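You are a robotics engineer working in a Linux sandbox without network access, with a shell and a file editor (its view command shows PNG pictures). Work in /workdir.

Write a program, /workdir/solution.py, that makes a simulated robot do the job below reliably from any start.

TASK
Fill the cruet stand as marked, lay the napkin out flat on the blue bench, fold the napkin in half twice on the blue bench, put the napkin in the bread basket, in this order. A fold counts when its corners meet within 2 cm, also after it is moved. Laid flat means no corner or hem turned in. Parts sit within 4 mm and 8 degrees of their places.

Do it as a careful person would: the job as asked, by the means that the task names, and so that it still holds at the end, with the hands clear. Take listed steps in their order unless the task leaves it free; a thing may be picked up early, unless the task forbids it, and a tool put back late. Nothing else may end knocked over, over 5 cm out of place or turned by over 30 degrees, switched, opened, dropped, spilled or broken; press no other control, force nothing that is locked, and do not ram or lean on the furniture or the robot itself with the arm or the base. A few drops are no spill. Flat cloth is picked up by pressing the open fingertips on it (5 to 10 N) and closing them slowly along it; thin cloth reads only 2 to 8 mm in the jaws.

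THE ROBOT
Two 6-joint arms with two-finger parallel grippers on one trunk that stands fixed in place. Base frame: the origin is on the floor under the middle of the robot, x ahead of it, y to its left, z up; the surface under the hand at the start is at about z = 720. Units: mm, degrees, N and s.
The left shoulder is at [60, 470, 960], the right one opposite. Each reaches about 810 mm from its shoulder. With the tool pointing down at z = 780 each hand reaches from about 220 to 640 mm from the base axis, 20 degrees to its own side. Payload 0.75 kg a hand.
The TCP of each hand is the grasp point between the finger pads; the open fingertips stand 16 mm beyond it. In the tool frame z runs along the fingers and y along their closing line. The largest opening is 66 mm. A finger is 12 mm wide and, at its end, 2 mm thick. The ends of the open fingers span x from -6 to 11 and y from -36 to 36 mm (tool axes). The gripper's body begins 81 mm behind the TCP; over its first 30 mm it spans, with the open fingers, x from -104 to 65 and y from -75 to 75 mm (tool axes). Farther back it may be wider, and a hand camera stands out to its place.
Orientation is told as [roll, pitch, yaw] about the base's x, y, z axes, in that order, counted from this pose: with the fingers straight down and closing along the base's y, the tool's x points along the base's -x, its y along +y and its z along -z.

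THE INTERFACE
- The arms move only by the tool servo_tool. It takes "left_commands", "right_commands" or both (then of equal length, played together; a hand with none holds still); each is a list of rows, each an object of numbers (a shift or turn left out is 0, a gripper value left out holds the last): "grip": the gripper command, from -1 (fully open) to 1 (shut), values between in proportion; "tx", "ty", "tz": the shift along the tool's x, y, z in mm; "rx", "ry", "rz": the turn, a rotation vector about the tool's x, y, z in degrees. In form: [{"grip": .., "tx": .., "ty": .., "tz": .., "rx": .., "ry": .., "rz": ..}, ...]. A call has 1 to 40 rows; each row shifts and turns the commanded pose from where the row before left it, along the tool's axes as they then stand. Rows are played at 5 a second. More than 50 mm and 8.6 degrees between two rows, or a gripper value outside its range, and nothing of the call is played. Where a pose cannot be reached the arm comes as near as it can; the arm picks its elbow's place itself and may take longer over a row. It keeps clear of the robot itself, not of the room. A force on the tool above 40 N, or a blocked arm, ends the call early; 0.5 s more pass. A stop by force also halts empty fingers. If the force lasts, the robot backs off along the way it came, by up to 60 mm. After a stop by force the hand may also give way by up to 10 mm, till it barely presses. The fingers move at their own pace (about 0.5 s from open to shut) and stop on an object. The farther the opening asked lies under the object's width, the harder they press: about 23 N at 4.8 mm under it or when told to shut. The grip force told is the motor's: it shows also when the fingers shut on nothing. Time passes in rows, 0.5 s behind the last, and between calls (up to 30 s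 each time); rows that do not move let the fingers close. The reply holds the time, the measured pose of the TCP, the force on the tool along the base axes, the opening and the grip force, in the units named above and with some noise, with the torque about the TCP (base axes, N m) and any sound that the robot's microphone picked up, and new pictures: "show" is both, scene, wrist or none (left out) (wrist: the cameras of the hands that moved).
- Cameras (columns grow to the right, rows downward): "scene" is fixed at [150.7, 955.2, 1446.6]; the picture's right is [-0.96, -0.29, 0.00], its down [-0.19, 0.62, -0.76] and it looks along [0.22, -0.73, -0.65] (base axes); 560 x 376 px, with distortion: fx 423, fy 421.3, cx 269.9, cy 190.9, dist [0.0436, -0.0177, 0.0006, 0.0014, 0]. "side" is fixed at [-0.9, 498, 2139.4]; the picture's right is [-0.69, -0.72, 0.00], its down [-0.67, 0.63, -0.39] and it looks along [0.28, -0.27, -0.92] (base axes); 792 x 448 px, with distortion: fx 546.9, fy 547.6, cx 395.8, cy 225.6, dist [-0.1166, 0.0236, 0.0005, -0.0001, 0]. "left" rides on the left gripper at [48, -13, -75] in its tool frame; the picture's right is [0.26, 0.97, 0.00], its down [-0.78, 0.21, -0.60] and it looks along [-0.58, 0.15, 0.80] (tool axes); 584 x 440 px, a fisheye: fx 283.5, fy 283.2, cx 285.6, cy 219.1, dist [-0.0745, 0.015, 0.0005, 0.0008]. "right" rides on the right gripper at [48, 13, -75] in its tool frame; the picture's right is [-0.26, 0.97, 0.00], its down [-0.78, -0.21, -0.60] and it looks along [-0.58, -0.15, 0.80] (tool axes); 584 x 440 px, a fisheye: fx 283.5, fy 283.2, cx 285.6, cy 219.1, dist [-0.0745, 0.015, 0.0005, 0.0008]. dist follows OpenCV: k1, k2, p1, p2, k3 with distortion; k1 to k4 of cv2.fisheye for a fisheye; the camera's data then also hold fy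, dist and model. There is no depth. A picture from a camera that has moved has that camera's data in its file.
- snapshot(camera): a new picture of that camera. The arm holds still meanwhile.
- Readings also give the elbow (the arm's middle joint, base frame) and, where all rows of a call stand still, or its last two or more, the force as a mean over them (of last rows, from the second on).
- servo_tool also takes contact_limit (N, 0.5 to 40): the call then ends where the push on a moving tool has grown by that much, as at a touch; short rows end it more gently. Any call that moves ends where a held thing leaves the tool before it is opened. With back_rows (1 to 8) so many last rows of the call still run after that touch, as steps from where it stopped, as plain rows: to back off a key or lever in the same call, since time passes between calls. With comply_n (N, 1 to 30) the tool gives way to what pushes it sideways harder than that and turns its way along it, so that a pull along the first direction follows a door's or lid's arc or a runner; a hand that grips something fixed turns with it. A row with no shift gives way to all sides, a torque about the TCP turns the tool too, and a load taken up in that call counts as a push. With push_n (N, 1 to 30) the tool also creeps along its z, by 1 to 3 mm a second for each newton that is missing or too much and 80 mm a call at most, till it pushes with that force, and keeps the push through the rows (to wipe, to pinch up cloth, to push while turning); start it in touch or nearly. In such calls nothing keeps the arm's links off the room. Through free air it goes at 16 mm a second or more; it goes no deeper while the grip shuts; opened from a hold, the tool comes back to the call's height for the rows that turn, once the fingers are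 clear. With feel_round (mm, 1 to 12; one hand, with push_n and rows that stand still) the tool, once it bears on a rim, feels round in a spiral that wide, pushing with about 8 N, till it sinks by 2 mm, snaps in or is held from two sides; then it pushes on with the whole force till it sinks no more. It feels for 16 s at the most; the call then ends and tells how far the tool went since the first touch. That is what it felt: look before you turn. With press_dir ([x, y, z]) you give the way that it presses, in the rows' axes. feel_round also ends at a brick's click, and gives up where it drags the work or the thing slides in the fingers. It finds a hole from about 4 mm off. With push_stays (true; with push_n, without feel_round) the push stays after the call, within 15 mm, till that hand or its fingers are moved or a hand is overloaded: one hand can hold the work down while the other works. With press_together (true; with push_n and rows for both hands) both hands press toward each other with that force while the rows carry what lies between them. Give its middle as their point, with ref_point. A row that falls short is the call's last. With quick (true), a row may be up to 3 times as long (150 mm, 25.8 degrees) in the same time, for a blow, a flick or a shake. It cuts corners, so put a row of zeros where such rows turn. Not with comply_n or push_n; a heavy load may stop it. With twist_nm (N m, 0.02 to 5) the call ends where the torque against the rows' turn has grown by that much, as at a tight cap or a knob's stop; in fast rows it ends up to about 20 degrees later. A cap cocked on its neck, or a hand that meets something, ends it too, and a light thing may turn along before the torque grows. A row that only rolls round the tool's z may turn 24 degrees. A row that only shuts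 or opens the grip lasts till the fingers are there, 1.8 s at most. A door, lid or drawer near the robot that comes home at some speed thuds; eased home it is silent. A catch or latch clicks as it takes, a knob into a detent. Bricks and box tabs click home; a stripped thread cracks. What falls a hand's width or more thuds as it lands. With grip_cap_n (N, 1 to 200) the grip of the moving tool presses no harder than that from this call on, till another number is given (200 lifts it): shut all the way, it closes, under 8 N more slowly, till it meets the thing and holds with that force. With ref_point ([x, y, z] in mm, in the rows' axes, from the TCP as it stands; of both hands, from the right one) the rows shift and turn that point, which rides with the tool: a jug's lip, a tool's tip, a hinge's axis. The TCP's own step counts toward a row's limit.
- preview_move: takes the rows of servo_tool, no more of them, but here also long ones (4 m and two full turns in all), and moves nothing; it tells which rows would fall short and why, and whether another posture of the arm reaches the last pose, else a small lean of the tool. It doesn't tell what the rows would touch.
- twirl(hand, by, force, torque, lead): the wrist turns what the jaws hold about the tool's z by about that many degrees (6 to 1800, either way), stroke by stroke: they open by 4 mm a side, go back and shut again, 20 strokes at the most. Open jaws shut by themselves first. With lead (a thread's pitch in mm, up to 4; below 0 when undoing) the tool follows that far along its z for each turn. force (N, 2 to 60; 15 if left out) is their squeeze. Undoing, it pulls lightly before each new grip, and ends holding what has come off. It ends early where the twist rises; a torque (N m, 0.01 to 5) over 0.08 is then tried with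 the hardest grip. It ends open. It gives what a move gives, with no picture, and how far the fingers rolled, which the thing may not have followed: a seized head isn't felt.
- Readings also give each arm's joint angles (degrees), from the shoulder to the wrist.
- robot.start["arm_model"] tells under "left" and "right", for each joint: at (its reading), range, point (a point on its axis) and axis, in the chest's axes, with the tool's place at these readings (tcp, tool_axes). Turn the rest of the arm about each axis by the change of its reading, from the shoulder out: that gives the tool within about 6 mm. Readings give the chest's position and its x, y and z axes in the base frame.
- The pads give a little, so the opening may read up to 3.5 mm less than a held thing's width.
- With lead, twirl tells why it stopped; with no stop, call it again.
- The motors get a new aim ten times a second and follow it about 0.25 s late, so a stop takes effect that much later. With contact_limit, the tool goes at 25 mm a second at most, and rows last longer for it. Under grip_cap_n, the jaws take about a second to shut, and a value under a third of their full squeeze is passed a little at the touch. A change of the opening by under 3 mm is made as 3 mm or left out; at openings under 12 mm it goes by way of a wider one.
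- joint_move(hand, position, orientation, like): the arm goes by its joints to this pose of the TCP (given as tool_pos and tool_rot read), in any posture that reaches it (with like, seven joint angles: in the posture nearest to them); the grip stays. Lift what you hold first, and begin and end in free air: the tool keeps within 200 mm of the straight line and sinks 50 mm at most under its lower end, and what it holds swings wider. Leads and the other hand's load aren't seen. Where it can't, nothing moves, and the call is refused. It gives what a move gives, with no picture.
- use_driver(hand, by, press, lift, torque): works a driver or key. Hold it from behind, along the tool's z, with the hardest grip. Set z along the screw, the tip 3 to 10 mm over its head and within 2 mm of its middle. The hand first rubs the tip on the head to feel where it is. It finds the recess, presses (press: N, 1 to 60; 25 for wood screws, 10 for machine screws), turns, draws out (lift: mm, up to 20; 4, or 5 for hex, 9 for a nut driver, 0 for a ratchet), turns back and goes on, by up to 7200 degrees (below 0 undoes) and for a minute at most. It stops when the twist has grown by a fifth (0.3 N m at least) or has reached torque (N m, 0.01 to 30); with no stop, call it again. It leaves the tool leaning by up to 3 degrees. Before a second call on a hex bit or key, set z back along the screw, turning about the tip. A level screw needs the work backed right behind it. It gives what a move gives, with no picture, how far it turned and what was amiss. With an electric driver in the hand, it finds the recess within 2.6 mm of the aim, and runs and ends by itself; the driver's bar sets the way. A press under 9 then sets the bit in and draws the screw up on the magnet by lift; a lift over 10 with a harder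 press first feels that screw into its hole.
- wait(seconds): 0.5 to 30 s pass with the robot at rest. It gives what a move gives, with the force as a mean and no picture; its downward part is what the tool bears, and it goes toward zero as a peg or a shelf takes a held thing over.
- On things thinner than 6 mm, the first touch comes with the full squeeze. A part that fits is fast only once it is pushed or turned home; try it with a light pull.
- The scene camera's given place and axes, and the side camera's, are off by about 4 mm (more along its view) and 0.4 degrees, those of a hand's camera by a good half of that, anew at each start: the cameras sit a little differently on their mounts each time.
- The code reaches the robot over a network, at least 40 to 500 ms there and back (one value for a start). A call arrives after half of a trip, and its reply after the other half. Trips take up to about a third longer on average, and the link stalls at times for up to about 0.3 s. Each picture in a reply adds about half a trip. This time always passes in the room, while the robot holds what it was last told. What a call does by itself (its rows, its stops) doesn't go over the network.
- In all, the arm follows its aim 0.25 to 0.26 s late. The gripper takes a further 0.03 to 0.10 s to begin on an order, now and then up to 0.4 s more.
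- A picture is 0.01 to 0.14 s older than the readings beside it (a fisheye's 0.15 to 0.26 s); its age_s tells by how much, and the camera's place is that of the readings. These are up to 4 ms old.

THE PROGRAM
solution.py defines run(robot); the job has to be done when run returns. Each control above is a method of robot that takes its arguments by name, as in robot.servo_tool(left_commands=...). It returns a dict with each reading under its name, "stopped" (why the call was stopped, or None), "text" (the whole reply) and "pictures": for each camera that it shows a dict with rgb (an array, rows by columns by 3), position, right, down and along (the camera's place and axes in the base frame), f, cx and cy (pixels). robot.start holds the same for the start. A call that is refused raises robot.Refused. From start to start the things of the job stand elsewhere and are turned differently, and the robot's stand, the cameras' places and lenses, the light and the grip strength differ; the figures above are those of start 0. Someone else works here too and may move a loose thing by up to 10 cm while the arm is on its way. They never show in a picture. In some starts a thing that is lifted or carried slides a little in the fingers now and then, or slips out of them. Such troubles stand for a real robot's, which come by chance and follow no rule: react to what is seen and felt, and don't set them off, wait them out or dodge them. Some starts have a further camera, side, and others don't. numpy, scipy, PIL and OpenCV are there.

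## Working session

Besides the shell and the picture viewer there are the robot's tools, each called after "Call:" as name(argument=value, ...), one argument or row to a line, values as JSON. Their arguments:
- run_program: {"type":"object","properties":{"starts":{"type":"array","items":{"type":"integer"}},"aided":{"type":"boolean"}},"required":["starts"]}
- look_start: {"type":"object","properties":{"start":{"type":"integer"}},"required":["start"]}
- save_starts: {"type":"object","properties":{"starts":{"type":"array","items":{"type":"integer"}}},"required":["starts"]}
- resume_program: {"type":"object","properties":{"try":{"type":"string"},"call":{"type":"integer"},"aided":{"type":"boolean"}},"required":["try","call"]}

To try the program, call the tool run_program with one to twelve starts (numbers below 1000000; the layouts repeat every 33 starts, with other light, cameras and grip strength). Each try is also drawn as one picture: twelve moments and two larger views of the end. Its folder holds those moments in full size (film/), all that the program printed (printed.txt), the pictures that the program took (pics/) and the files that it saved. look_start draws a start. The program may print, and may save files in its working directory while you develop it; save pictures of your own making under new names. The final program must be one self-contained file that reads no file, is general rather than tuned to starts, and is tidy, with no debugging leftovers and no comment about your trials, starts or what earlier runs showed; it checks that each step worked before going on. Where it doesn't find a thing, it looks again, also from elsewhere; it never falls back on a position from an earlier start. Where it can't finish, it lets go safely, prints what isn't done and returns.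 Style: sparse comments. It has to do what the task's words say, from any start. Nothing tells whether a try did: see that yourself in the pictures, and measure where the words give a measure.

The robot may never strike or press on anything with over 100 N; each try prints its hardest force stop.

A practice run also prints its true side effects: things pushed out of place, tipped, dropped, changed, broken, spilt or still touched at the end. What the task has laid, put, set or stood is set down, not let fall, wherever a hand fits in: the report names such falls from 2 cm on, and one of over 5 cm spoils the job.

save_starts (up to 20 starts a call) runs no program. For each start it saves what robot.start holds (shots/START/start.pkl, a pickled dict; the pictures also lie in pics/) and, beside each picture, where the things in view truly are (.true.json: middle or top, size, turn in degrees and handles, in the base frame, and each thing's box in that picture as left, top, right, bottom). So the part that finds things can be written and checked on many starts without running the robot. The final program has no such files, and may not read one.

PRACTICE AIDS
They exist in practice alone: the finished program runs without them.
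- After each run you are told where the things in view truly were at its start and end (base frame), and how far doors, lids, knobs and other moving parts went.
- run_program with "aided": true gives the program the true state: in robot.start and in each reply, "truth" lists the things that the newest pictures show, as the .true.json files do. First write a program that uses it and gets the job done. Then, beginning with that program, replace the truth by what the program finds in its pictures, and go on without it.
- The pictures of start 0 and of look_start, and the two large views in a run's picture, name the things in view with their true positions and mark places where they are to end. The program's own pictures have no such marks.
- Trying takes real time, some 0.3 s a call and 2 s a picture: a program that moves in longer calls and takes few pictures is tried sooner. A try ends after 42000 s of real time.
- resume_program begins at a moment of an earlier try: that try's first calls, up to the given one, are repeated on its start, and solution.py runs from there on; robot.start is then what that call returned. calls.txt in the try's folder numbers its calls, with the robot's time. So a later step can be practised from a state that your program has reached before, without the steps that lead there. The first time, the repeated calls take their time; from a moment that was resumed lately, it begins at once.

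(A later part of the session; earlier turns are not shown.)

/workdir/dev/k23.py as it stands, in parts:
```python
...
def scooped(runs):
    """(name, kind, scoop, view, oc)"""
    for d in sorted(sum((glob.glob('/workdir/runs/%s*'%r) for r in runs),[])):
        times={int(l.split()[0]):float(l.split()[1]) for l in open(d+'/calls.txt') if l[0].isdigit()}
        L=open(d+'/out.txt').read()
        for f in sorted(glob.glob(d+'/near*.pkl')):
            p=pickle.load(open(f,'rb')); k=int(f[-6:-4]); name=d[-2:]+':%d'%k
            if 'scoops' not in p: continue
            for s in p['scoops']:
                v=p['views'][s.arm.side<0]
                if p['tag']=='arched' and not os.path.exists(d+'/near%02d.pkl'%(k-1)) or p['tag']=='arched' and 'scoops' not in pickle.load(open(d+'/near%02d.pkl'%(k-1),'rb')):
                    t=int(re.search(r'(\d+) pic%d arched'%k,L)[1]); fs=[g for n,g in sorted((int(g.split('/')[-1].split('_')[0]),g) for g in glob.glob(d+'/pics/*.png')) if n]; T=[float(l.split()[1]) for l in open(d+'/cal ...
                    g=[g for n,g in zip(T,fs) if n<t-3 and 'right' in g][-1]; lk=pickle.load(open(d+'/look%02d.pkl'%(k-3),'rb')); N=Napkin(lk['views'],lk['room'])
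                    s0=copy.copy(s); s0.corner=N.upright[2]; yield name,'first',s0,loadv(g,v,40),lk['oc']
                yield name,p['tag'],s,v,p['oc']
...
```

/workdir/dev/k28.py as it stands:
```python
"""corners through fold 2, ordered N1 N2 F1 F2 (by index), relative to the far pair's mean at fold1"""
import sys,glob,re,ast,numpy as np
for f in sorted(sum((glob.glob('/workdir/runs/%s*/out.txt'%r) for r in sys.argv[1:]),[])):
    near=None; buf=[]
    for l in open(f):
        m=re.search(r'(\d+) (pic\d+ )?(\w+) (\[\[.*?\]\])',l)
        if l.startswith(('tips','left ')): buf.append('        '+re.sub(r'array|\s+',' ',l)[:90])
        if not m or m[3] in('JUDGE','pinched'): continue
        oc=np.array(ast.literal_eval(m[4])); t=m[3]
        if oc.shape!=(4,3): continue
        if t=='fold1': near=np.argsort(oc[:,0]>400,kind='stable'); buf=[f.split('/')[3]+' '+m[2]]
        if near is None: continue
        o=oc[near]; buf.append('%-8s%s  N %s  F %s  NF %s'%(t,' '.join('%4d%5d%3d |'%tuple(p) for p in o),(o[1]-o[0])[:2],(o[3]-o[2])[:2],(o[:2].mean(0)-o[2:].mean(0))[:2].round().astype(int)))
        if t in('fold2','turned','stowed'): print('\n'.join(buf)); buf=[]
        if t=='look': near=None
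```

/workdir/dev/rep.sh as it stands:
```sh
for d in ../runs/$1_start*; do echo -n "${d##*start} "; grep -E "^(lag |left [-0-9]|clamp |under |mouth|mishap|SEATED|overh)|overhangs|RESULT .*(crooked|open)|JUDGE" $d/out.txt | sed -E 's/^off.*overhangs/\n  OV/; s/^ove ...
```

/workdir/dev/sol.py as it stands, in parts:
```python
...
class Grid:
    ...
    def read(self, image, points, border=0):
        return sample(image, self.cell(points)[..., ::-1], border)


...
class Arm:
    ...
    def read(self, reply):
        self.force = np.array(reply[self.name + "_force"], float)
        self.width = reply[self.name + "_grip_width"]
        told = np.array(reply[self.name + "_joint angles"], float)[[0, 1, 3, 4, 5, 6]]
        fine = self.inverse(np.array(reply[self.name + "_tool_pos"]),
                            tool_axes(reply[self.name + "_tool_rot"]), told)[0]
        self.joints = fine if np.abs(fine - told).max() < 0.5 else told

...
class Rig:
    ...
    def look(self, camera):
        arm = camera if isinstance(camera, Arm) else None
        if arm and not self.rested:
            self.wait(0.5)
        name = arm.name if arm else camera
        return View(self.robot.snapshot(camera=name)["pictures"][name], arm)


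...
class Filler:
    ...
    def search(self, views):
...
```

View /workdir/dev/o.png

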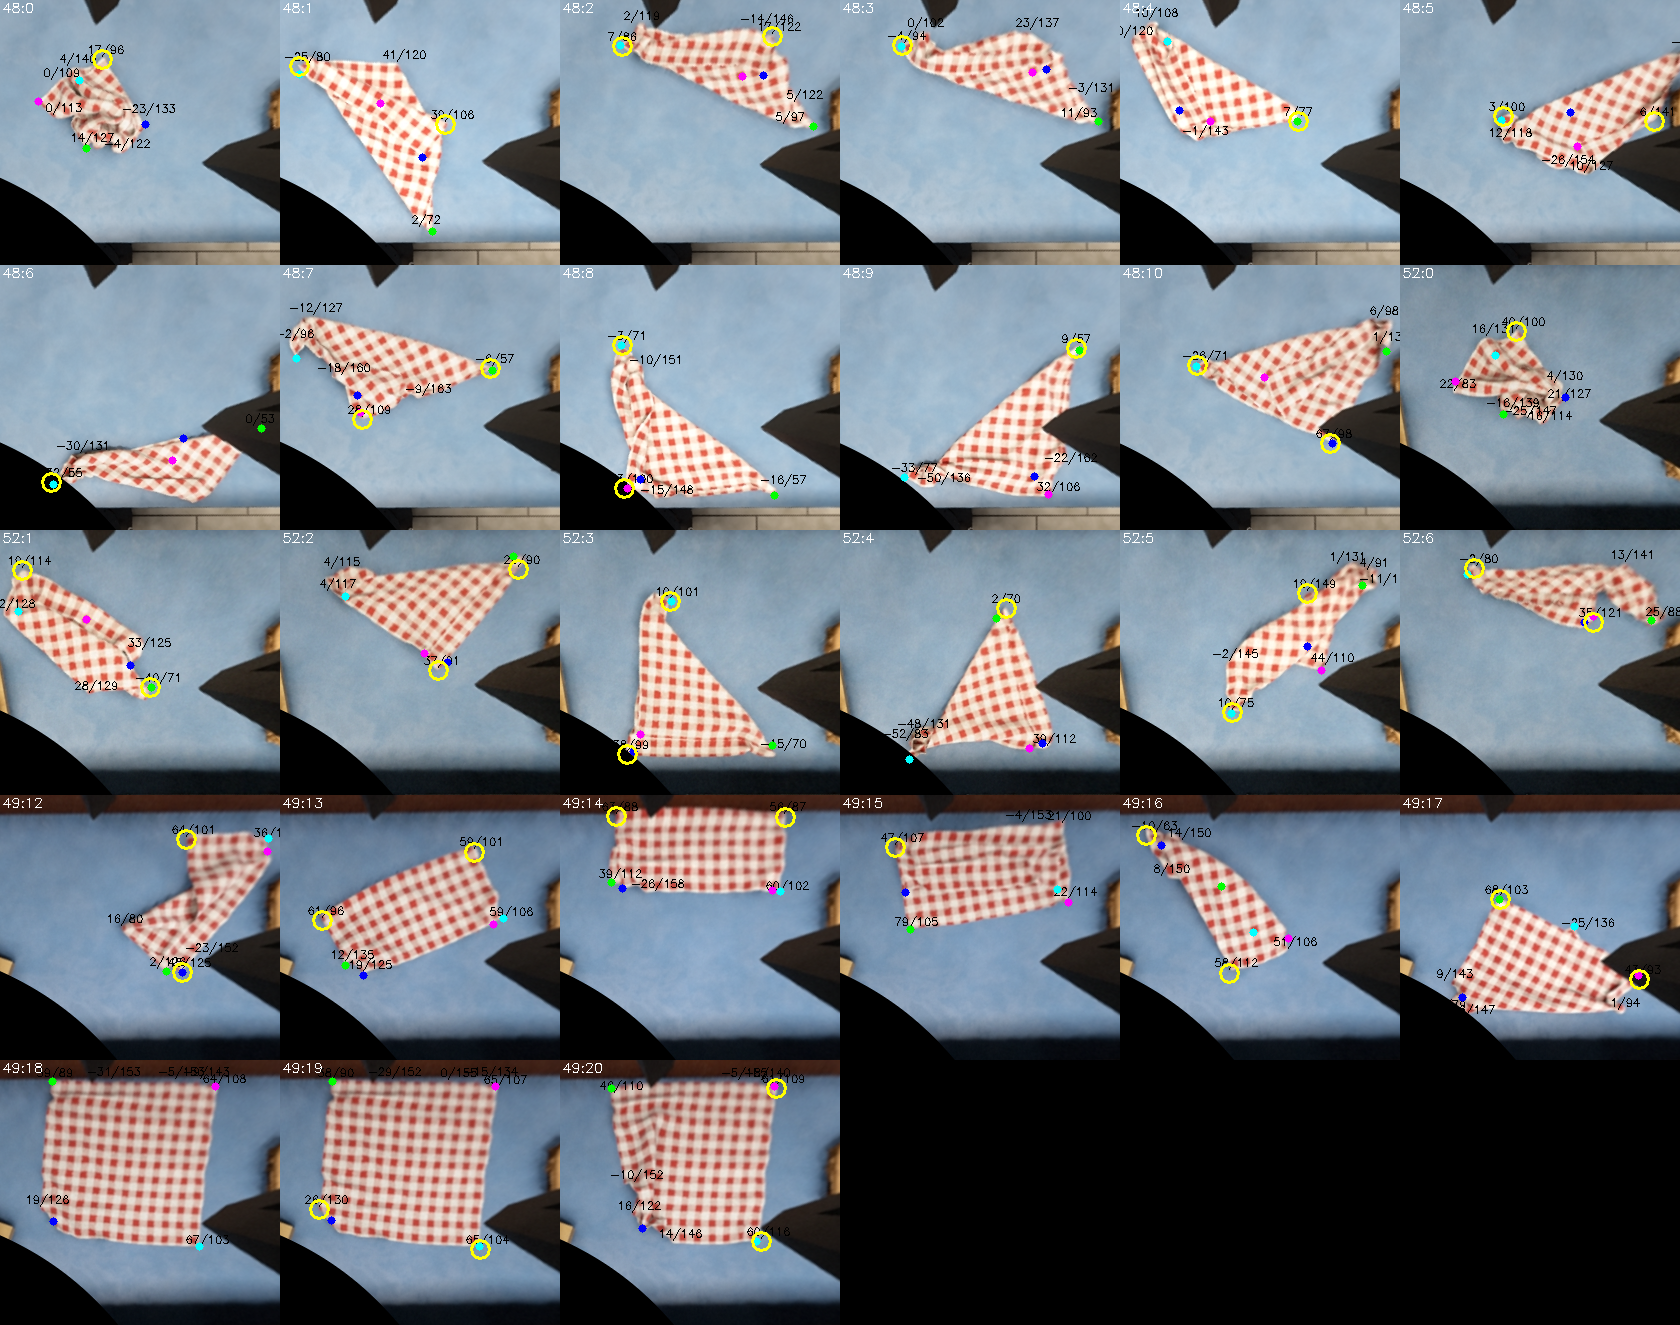

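```bash
cd /workdir/dev; cat zo.py; for s in 55 57 58; do grep -o -E "pic[0-9]+ (fold|arched|clamped|over|laid|turned|near)[0-9]?" ../runs/137_start$s/out.txt | sed 's/pic//' | tr '\n' ' '; echo; done
```

```text
"""zo.py cols size RUN:kL,kR : crops round the fingertips"""
import sys,cv2,numpy as np
cols=int(sys.argv[1]); sz=int(sys.argv[2]); ims=[]
for a in sys.argv[3:]:
    r,ks=a.split(':')
    for k in ks.split(','):
        im=cv2.imread('/workdir/runs/%s/top%02d.png'%(r,int(k.rstrip('LRlr'))))
        if k[-1] in 'LRlr': x=584*(k[-1] in 'Rr'); im=np.ascontiguousarray(np.rot90(im[20:280,x+155:x+415],1 if k[-1] in 'Rl' else -1))
        im=cv2.resize(im,(sz,sz),interpolation=cv2.INTER_CUBIC); cv2.putText(im,k,(5,22),0,.7,(0,255,255),2); ims.append(im)
ims+=[ims[0]*0]*(-len(ims)%cols)
cv2.imwrite('/workdir/dev/o.png',np.vstack([np.hstack(ims[k:k+cols]) for k in range(0,len(ims),cols)]))
5 near 6 near 7 near 11 near 13 near 14 near 15 near 16 near 17 fold1 18 near 19 near 20 arched 21 clamped 22 clamped 23 over 24 laid 25 laid 26 fold2 27 near 28 turned 
4 near 5 near 7 near 8 near 9 near 10 near 12 near 13 near 14 near 15 near 16 fold1 17 near 18 near 19 arched 20 clamped 21 clamped 22 over 23 laid 24 laid 25 fold2 39 near 40 near 41 near 42 near 43 fold1 44 near 45 near 46 arched 47 clamped 48 clamped 49 over 50 laid 51 laid 52 fold2 
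6 near 7 near 8 near 9 near 10 fold1 11 near 12 near 13 arched 14 clamped 15 fold1 16 near 17 near 18 arched 19 arched 24 near 25 near 26 near 28 near 29 near 30 near 31 near 32 fold1 33 near 34 near 35 arched 36 clamped 37 clamped 38 fold1 39 near 40 near 41 arched 42 clamped 43 clamped 44 fold1 45 near 46 near 47 arched 48 clamped 49 clamped 50 over 51 laid 52 laid 53 fold2 54 near 55 turned 
```

```bash
cd /workdir/dev; python3 zo.py 6 290 137_start55:20R,21R,22L,23R,25R,26 137_start57:19R,20R,21L,22R,24R,25,46R,47R,48L,49R,51R,52 137_start58:47R,48R,49L,50R,52R,53
```

```text
(no output)
```

View /workdir/dev/o.png

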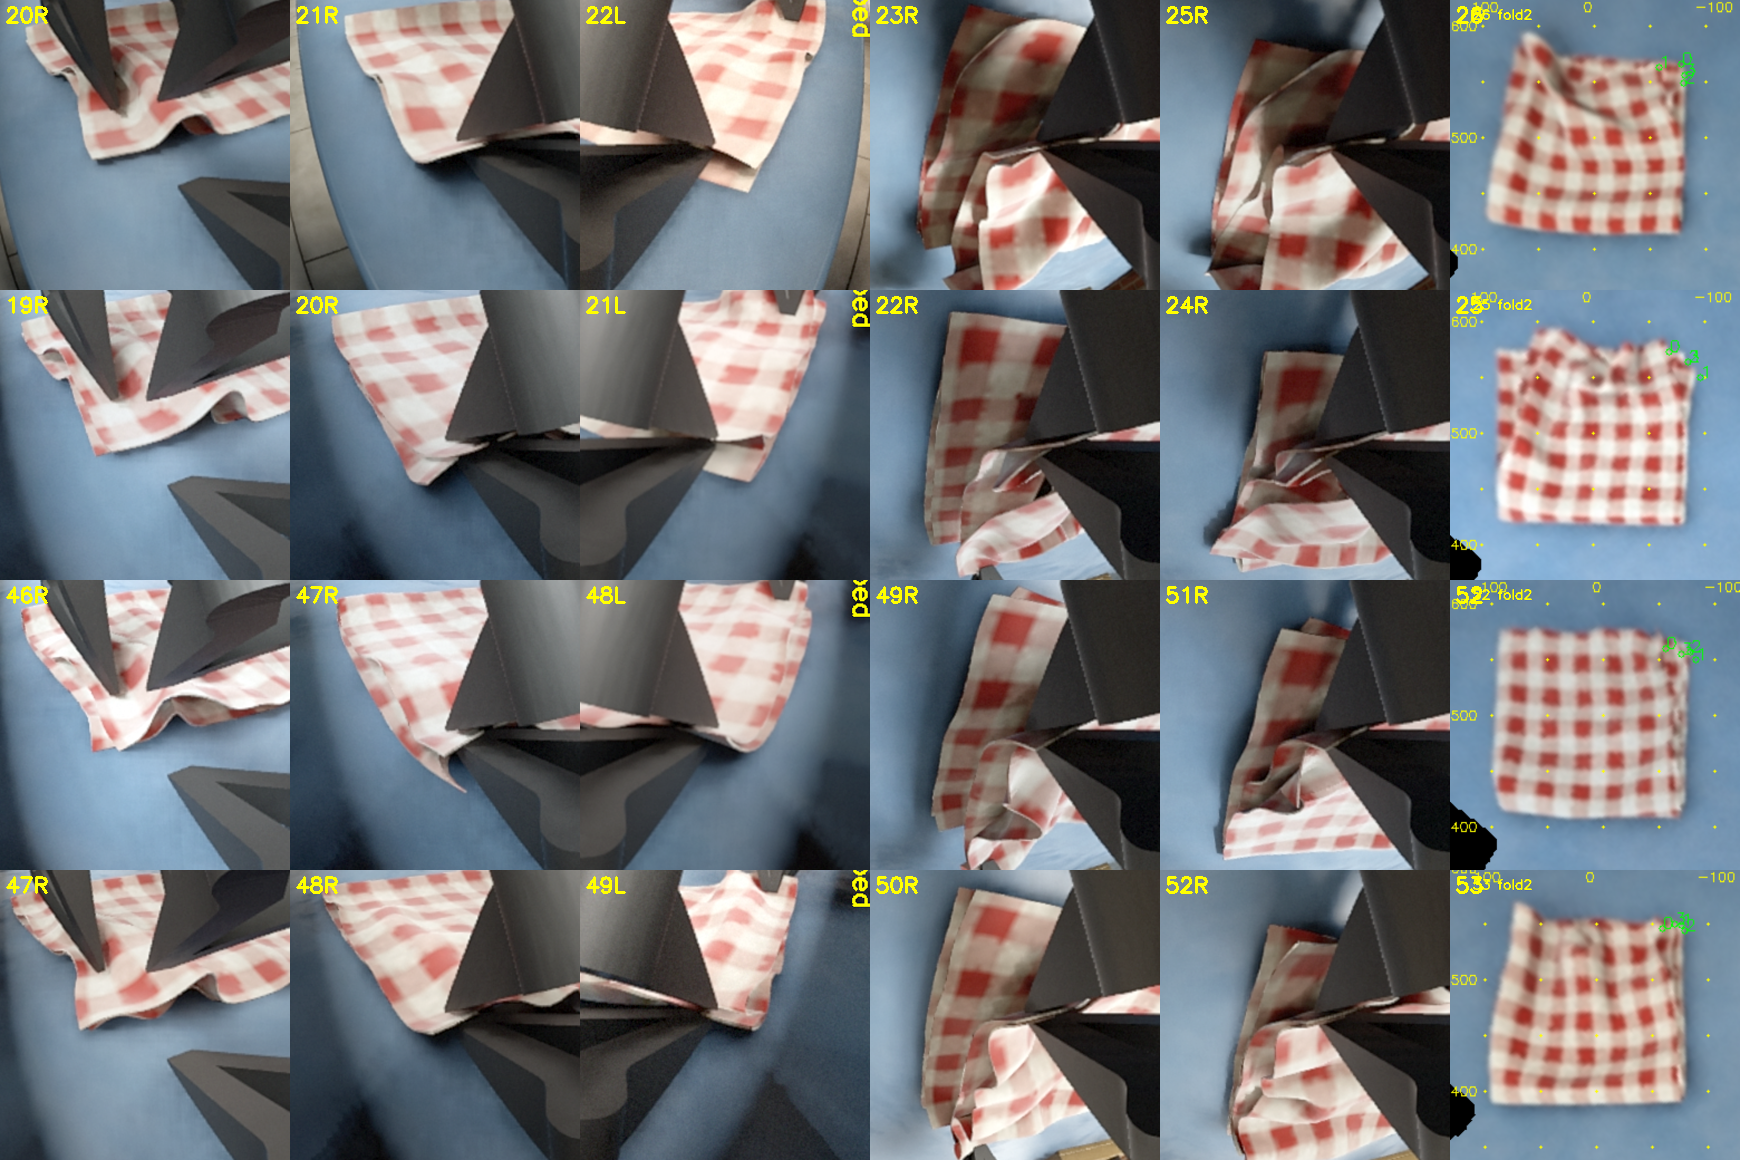

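```bash
cd /workdir/dev; cat > k29.py <<'E'
"""k29.py cols width cam RUN:pic:before:after  pictures of a camera round the time of a pic"""
import sys,glob,re,cv2,numpy as np
cols,w,cam=int(sys.argv[1]),int(sys.argv[2]),sys.argv[3]; ims=[]
for a in sys.argv[4:]:
    r,k,b,c=a.split(':'); d='/workdir/runs/'+r; t=int(re.search(r'(\d+) pic%s '%k,open(d+'/out.txt').read())[1])
    fs=[g for n,g in sorted((int(g.split('/')[-1].split('_')[0]),g) for g in glob.glob(d+'/pics/*.png')) if n]; T=[float(l.split()[1]) for l in open(d+'/calls.txt') if 'snapshot' in l][-len(fs):]
    L=[(x,g) for x,g in zip(T,fs) if cam in g]; i=np.searchsorted([x for x,g in L],t-2)
    for x,g in L[i-int(b):i+int(c)]:
        im=cv2.imread(g)
        if cam in('left','right'): im=np.ascontiguousarray(np.rot90(im[0:400,60:460],1 if cam=='right' else -1))
        im=cv2.resize(im,(w,w*im.shape[0]//im.shape[1])); cv2.putText(im,'%s %d'%(r[-2:],x),(5,22),0,.7,(0,255,255),2); ims.append(im)
ims+=[ims[0]*0]*(-len(ims)%cols)
cv2.imwrite('/workdir/dev/o.png',np.vstack([np.hstack(ims[k:k+cols]) for k in range(0,len(ims),cols)]))
E
python3 k29.py 4 430 left 137_start55:22:1:1 137_start57:21:1:1 137_start57:48:1:1 137_start58:49:1:1 135_start35:9:1:1 135_start41:12:1:1; cp o.png o1.png; python3 k29.py 4 430 right 137_start55:22:0:2 137_start57:21:0:2 137_start57:48:0:2 137_start58:49:0:2 135_start35:9:0:2 135_start41:12:0:2
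```

```text
(no output)
```

View /workdir/dev/o1.png

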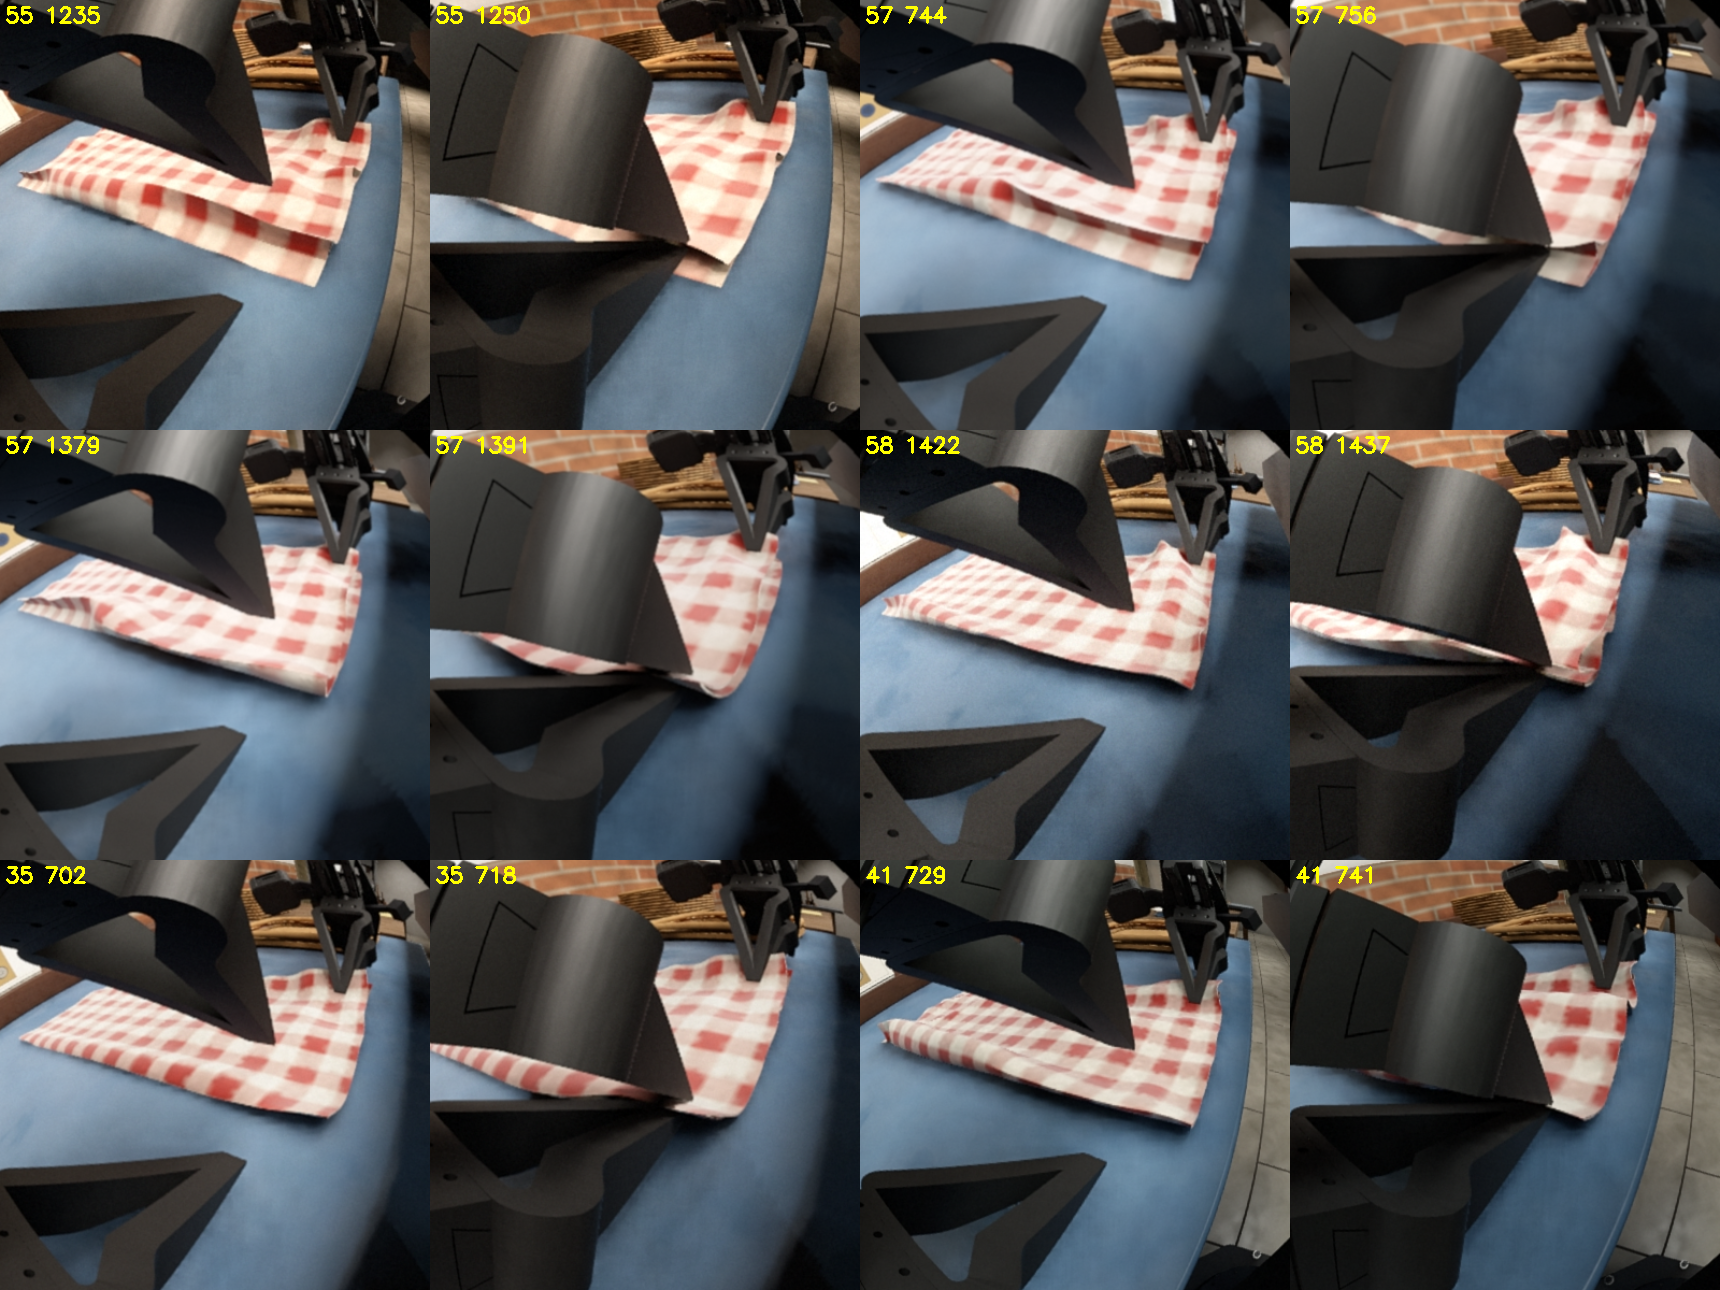

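View /workdir/dev/o.png

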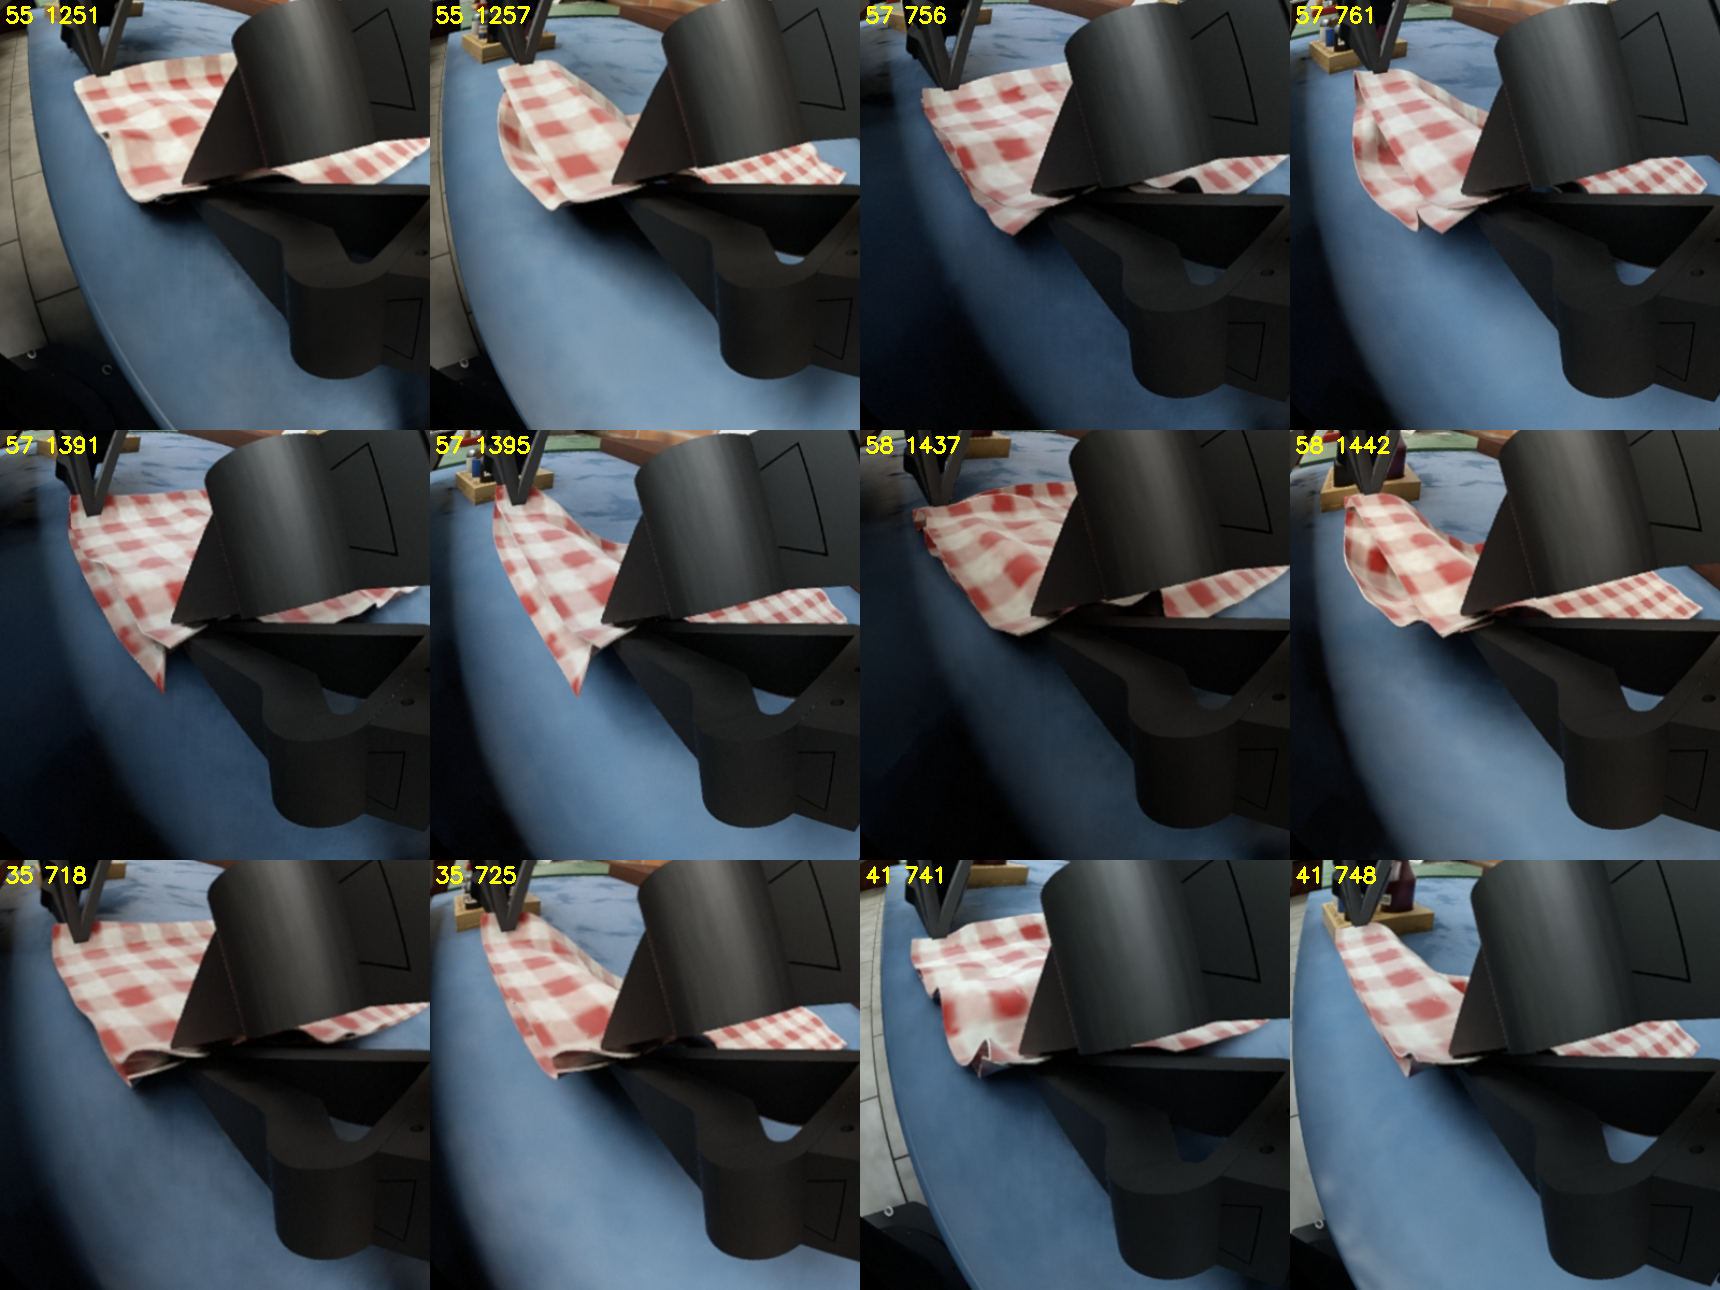

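```bash
cd /workdir/dev; sed -n '/^class Rig/,$p' parts/10_base.py; grep -n "def give" -A8 parts/10_base.py; sed -n '/^class Dev/,/def mark/p' devkit.py | cut -c1-220; cat x_a3.py | cut -c1-240 | head -30; python3 ck.py 137_start57 | tr '\n' ' ' | cut -c1-1200
```

```text
class Rig:
    def __init__(self, robot):
        self.robot = robot
        self.left, self.right = Arm(robot.start, "left"), Arm(robot.start, "right")
        self.arms = [self.left, self.right]
        self.fixed = [name for name in ("side", "scene") if name in robot.start["pictures"]]
        self.rested = True

    def other(self, arm):
        return self.right if arm is self.left else self.left

    def note(self, reply):
        self.reply, self.rested = reply, False
        for arm in self.arms:
            arm.read(reply)
        return reply["stopped"]

    def play(self, paths, grips=None, pressing=False, **options):
        """Plays equally long lists of poses, one a row; returns why it was stopped, or None."""
        first, count = 0, len(next(iter(paths.values())))
        grips = {arm: np.broadcast_to((grips or {}).get(arm, arm.grip), count) for arm in paths}
        while first < count:
            last = first + int(np.ceil((count - first) / np.ceil((count - first) / 40)))
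            commands, states = {}, {}
            for arm, path in paths.items():
                commands[arm.name + "_commands"], states[arm] = arm.rows(path[first:last], grips[arm][first:last])
            stopped = self.note(self.robot.servo_tool(**commands, **options))
            cut = re.search(r"(?:the arm can:|stopped in) row (\d+)", self.reply["text"])
            if cut:
                last = min(last, first + max(1, int(cut[1])))
            for arm, path in paths.items():
                (arm.command, run), arm.goal = states[arm][last - first - 1], np.array(path[last - 1])
                arm.grip = float(grips[arm][last - 1])
                if stopped or cut and norm(arm.pose()[:3] - arm.goal[:3]) > 12:
                    arm.command, arm.goal = arm.joints - arm.lag(arm.joints)[0], arm.pose()
                elif not pressing:
                    known = np.where(np.abs(run) > 1, np.sign(run), 0)
                    arm.assume(np.clip(arm.drag(), np.where(known > 0, 0.8, -1.2), np.where(known < 0, -0.8, 1.2)))
            # bunched cloth that settles in the jaws is told as lost
            if stopped and not ("left the tool" in stopped and all(1 < arm.width < 12 for arm in paths)):
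                return stopped
            if any(norm(arm.goal[:3] - path[last - 1][:3]) > 60 for arm, path in paths.items()):
                return "out of reach"
            first = last
        return None

    def move(self, routes, speed=170, grips=None, **options):
        """Moves the arms together along straight lines through their waypoints."""
        routes = {arm: np.vstack([arm.goal, np.atleast_2d(route)]) for arm, route in routes.items()}
        paths = {arm: [] for arm in routes}
        for leg in range(len(next(iter(routes.values()))) - 1):
            steps = np.array([route[leg + 1] - route[leg] for route in routes.values()])
            count = int(max(norm(steps[:, :3]).max() / (speed / 5), norm(steps[:, 3:]).max() / 7)) + 1
            for (arm, route), step in zip(routes.items(), steps):
                paths[arm] += [route[leg] + step * (k + 1) / count for k in range(count)]
        return self.play(paths, grips, **options)

    def travel(self, routes, speed=170, grips=None):
        stopped = self.move(routes, speed, grips)
        if stopped:
            raise Mishap("an arm was stopped on its way: " + stopped)

    def settle(self, arms, within=1.0, tries=4):
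        for _ in range(tries):
            off = [arm for arm in arms if norm(arm.pose()[:3] - arm.goal[:3]) > within]
            if not off:
                break
            self.play({arm: [arm.goal] for arm in off})

    def set_grip(self, grips, rows=2, **options):
        commands = {}
        for arm, grip in grips.items():
            commands[arm.name + "_commands"] = [{"grip": float(g)} for g in np.linspace(arm.grip, grip, rows + 1)[1:]]
            arm.grip = grip
        return self.note(self.robot.servo_tool(**commands, **options))

    def wait(self, seconds):
        self.note(self.robot.wait(seconds=seconds))
        self.rested = True

    def look(self, camera):
        arm = camera if isinstance(camera, Arm) else None
        if arm and not self.rested:
            self.wait(0.5)
        name = arm.name if arm else camera
        return View(self.robot.snapshot(camera=name)["pictures"][name], arm)
274:    def give(self, force):
275-        """How far a force on the fingers shifts and turns the tool."""
276-        here, axes = self.frame()
277-        slopes = np.array([self.frame(self.joints + step)[0] - here for step in np.eye(6)])
278-        there, bent = self.frame(self.joints + SOFTNESS * (slopes @ force) * 0.0573)
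279-        return np.r_[there - here, wrap(tool_angles(bent) - tool_angles(axes))]
280-
281-    def drag(self):
282-        """Where each joint stands in its friction band: 1 when it is being drawn upward, -1 downward."""
class Dev:
    """builds the job's objects, fresh or from the checkpoint that matches robot.start"""
    def __init__(s,robot,old=None):
        s.J=J=Job(robot); s.g=g=J.rig; watch(g); s.S=J.survey; s.room=s.S.room; s.M,s.F,s.H,s.K=J.mover,J.filler,J.hands,J.folder; s.K.debug=s.scooping; s.limit=99
        s.k=0; s.log=[]; s.label='start'; s.ref=None; s.F.debug=lambda *a:None; s.H.debug=s.debug; s.pics=(); s.aided='truth' in robot.start
        t=robot.start['time_s']
        if old:
            d=pickle.load(open('/workdir/runs/%s/state.pkl'%old,'rb')); s.restore(dict(arms=d['rig']['arms'],cal=d['cal'],room=d['room'],ref=(d['room'].stand,d['T0']),shifts=(np.zeros(2),np.zeros(2)),label='filled'))
        elif t>1:
            for f in sorted(glob.glob('/workdir/runs/*/ck_%.1f_*.pkl'%t)):
                d=pickle.load(open(f,'rb'))
                if np.abs(d['arms'][0].joints-g.left.joints).max()+np.abs(d['arms'][1].joints-g.right.joints).max()<0.5: s.restore(d); break
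            else: raise SystemExit('no checkpoint')
    def restore(s,d):
        C=s.S.calibration; C.places=d['cal'].places; C.sightings=d['cal'].sightings
        for a,b in zip(s.g.arms,d['arms']): a.__dict__.update(b.__dict__)
        for sg,_ in C.sightings: sg.view.arm=getattr(s.g,sg.view.arm.name)
        by={c.name:c for c in CRUETS}; r=d['room']
        s.room.ledge,s.room.basket,s.room.loose,s.room.seated=r.ledge,r.basket,{by[c.name]:f for c,f in r.loose.items()},[by[c.name] for c in r.seated]
        s.M.stand_shift,s.M.basket_shift=d['shifts']; s.ref=d['ref']; s.label=d['label']; s.g.wait(0.5)
    def ck(s,label):
        s.g.wait(0.5); s.label=label
        for sg,_ in s.S.calibration.sightings: sg.view.rgb=sg.view.rgb[:1,:1]; sg.view.__dict__.pop('tones',None)
        save('ck_%.1f_%s.pkl'%(s.g.reply['time_s'],label),dict(arms=s.g.arms,cal=s.S.calibration,room=s.room,ref=s.ref,shifts=(s.M.stand_shift,s.M.basket_shift),label=label))
    def mark(s):
from x_a2 import *
def hooks(D,tags=('arched','slid','clamped','lifted','over','laid')):
    def debug(tag,scoops=()):
        if tag in tags:
            V=[D.g.look(a) for a in D.g.arms]; ks=[copy.copy(s) for s in scoops]
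            for k in ks: k.arm=copy.copy(k.arm)
            keepview('near%02d.pkl'%D.k,*V,tag=tag,oc=D.say('pic%d %s'%(D.k,tag)),scoops=ks); D.put(np.hstack([(255*(v.rgb/255.)**.7).astype(np.uint8) for v in V]),tag)
        else: D.say(tag)
    D.K.debug=debug
def second(robot,stow=False):
    D=Dev(robot); hooks(D); N=D.H.see('fold1'); ok=D.K.fold_over(N); N=D.H.see('fold2' if ok else 'fold1')
    if ok and stow: print(D.J.stow(N)[1])
137_start57 filled:252 room:276 look.0:282 look.1:305 look.2:340 look.3:369 look.6:415 look.11:468 fold1.16:534 fold2.25:643 look.26:651 look.27:673 look.28:702 look.29:725 look.30:757 look.31:795 look.32:812 look.33:848 look.34:862 look.35:878 look.36:892 look.37:906 look.38:935 fold1.43:1010 fold2.52:1123 look.53:1131 
```

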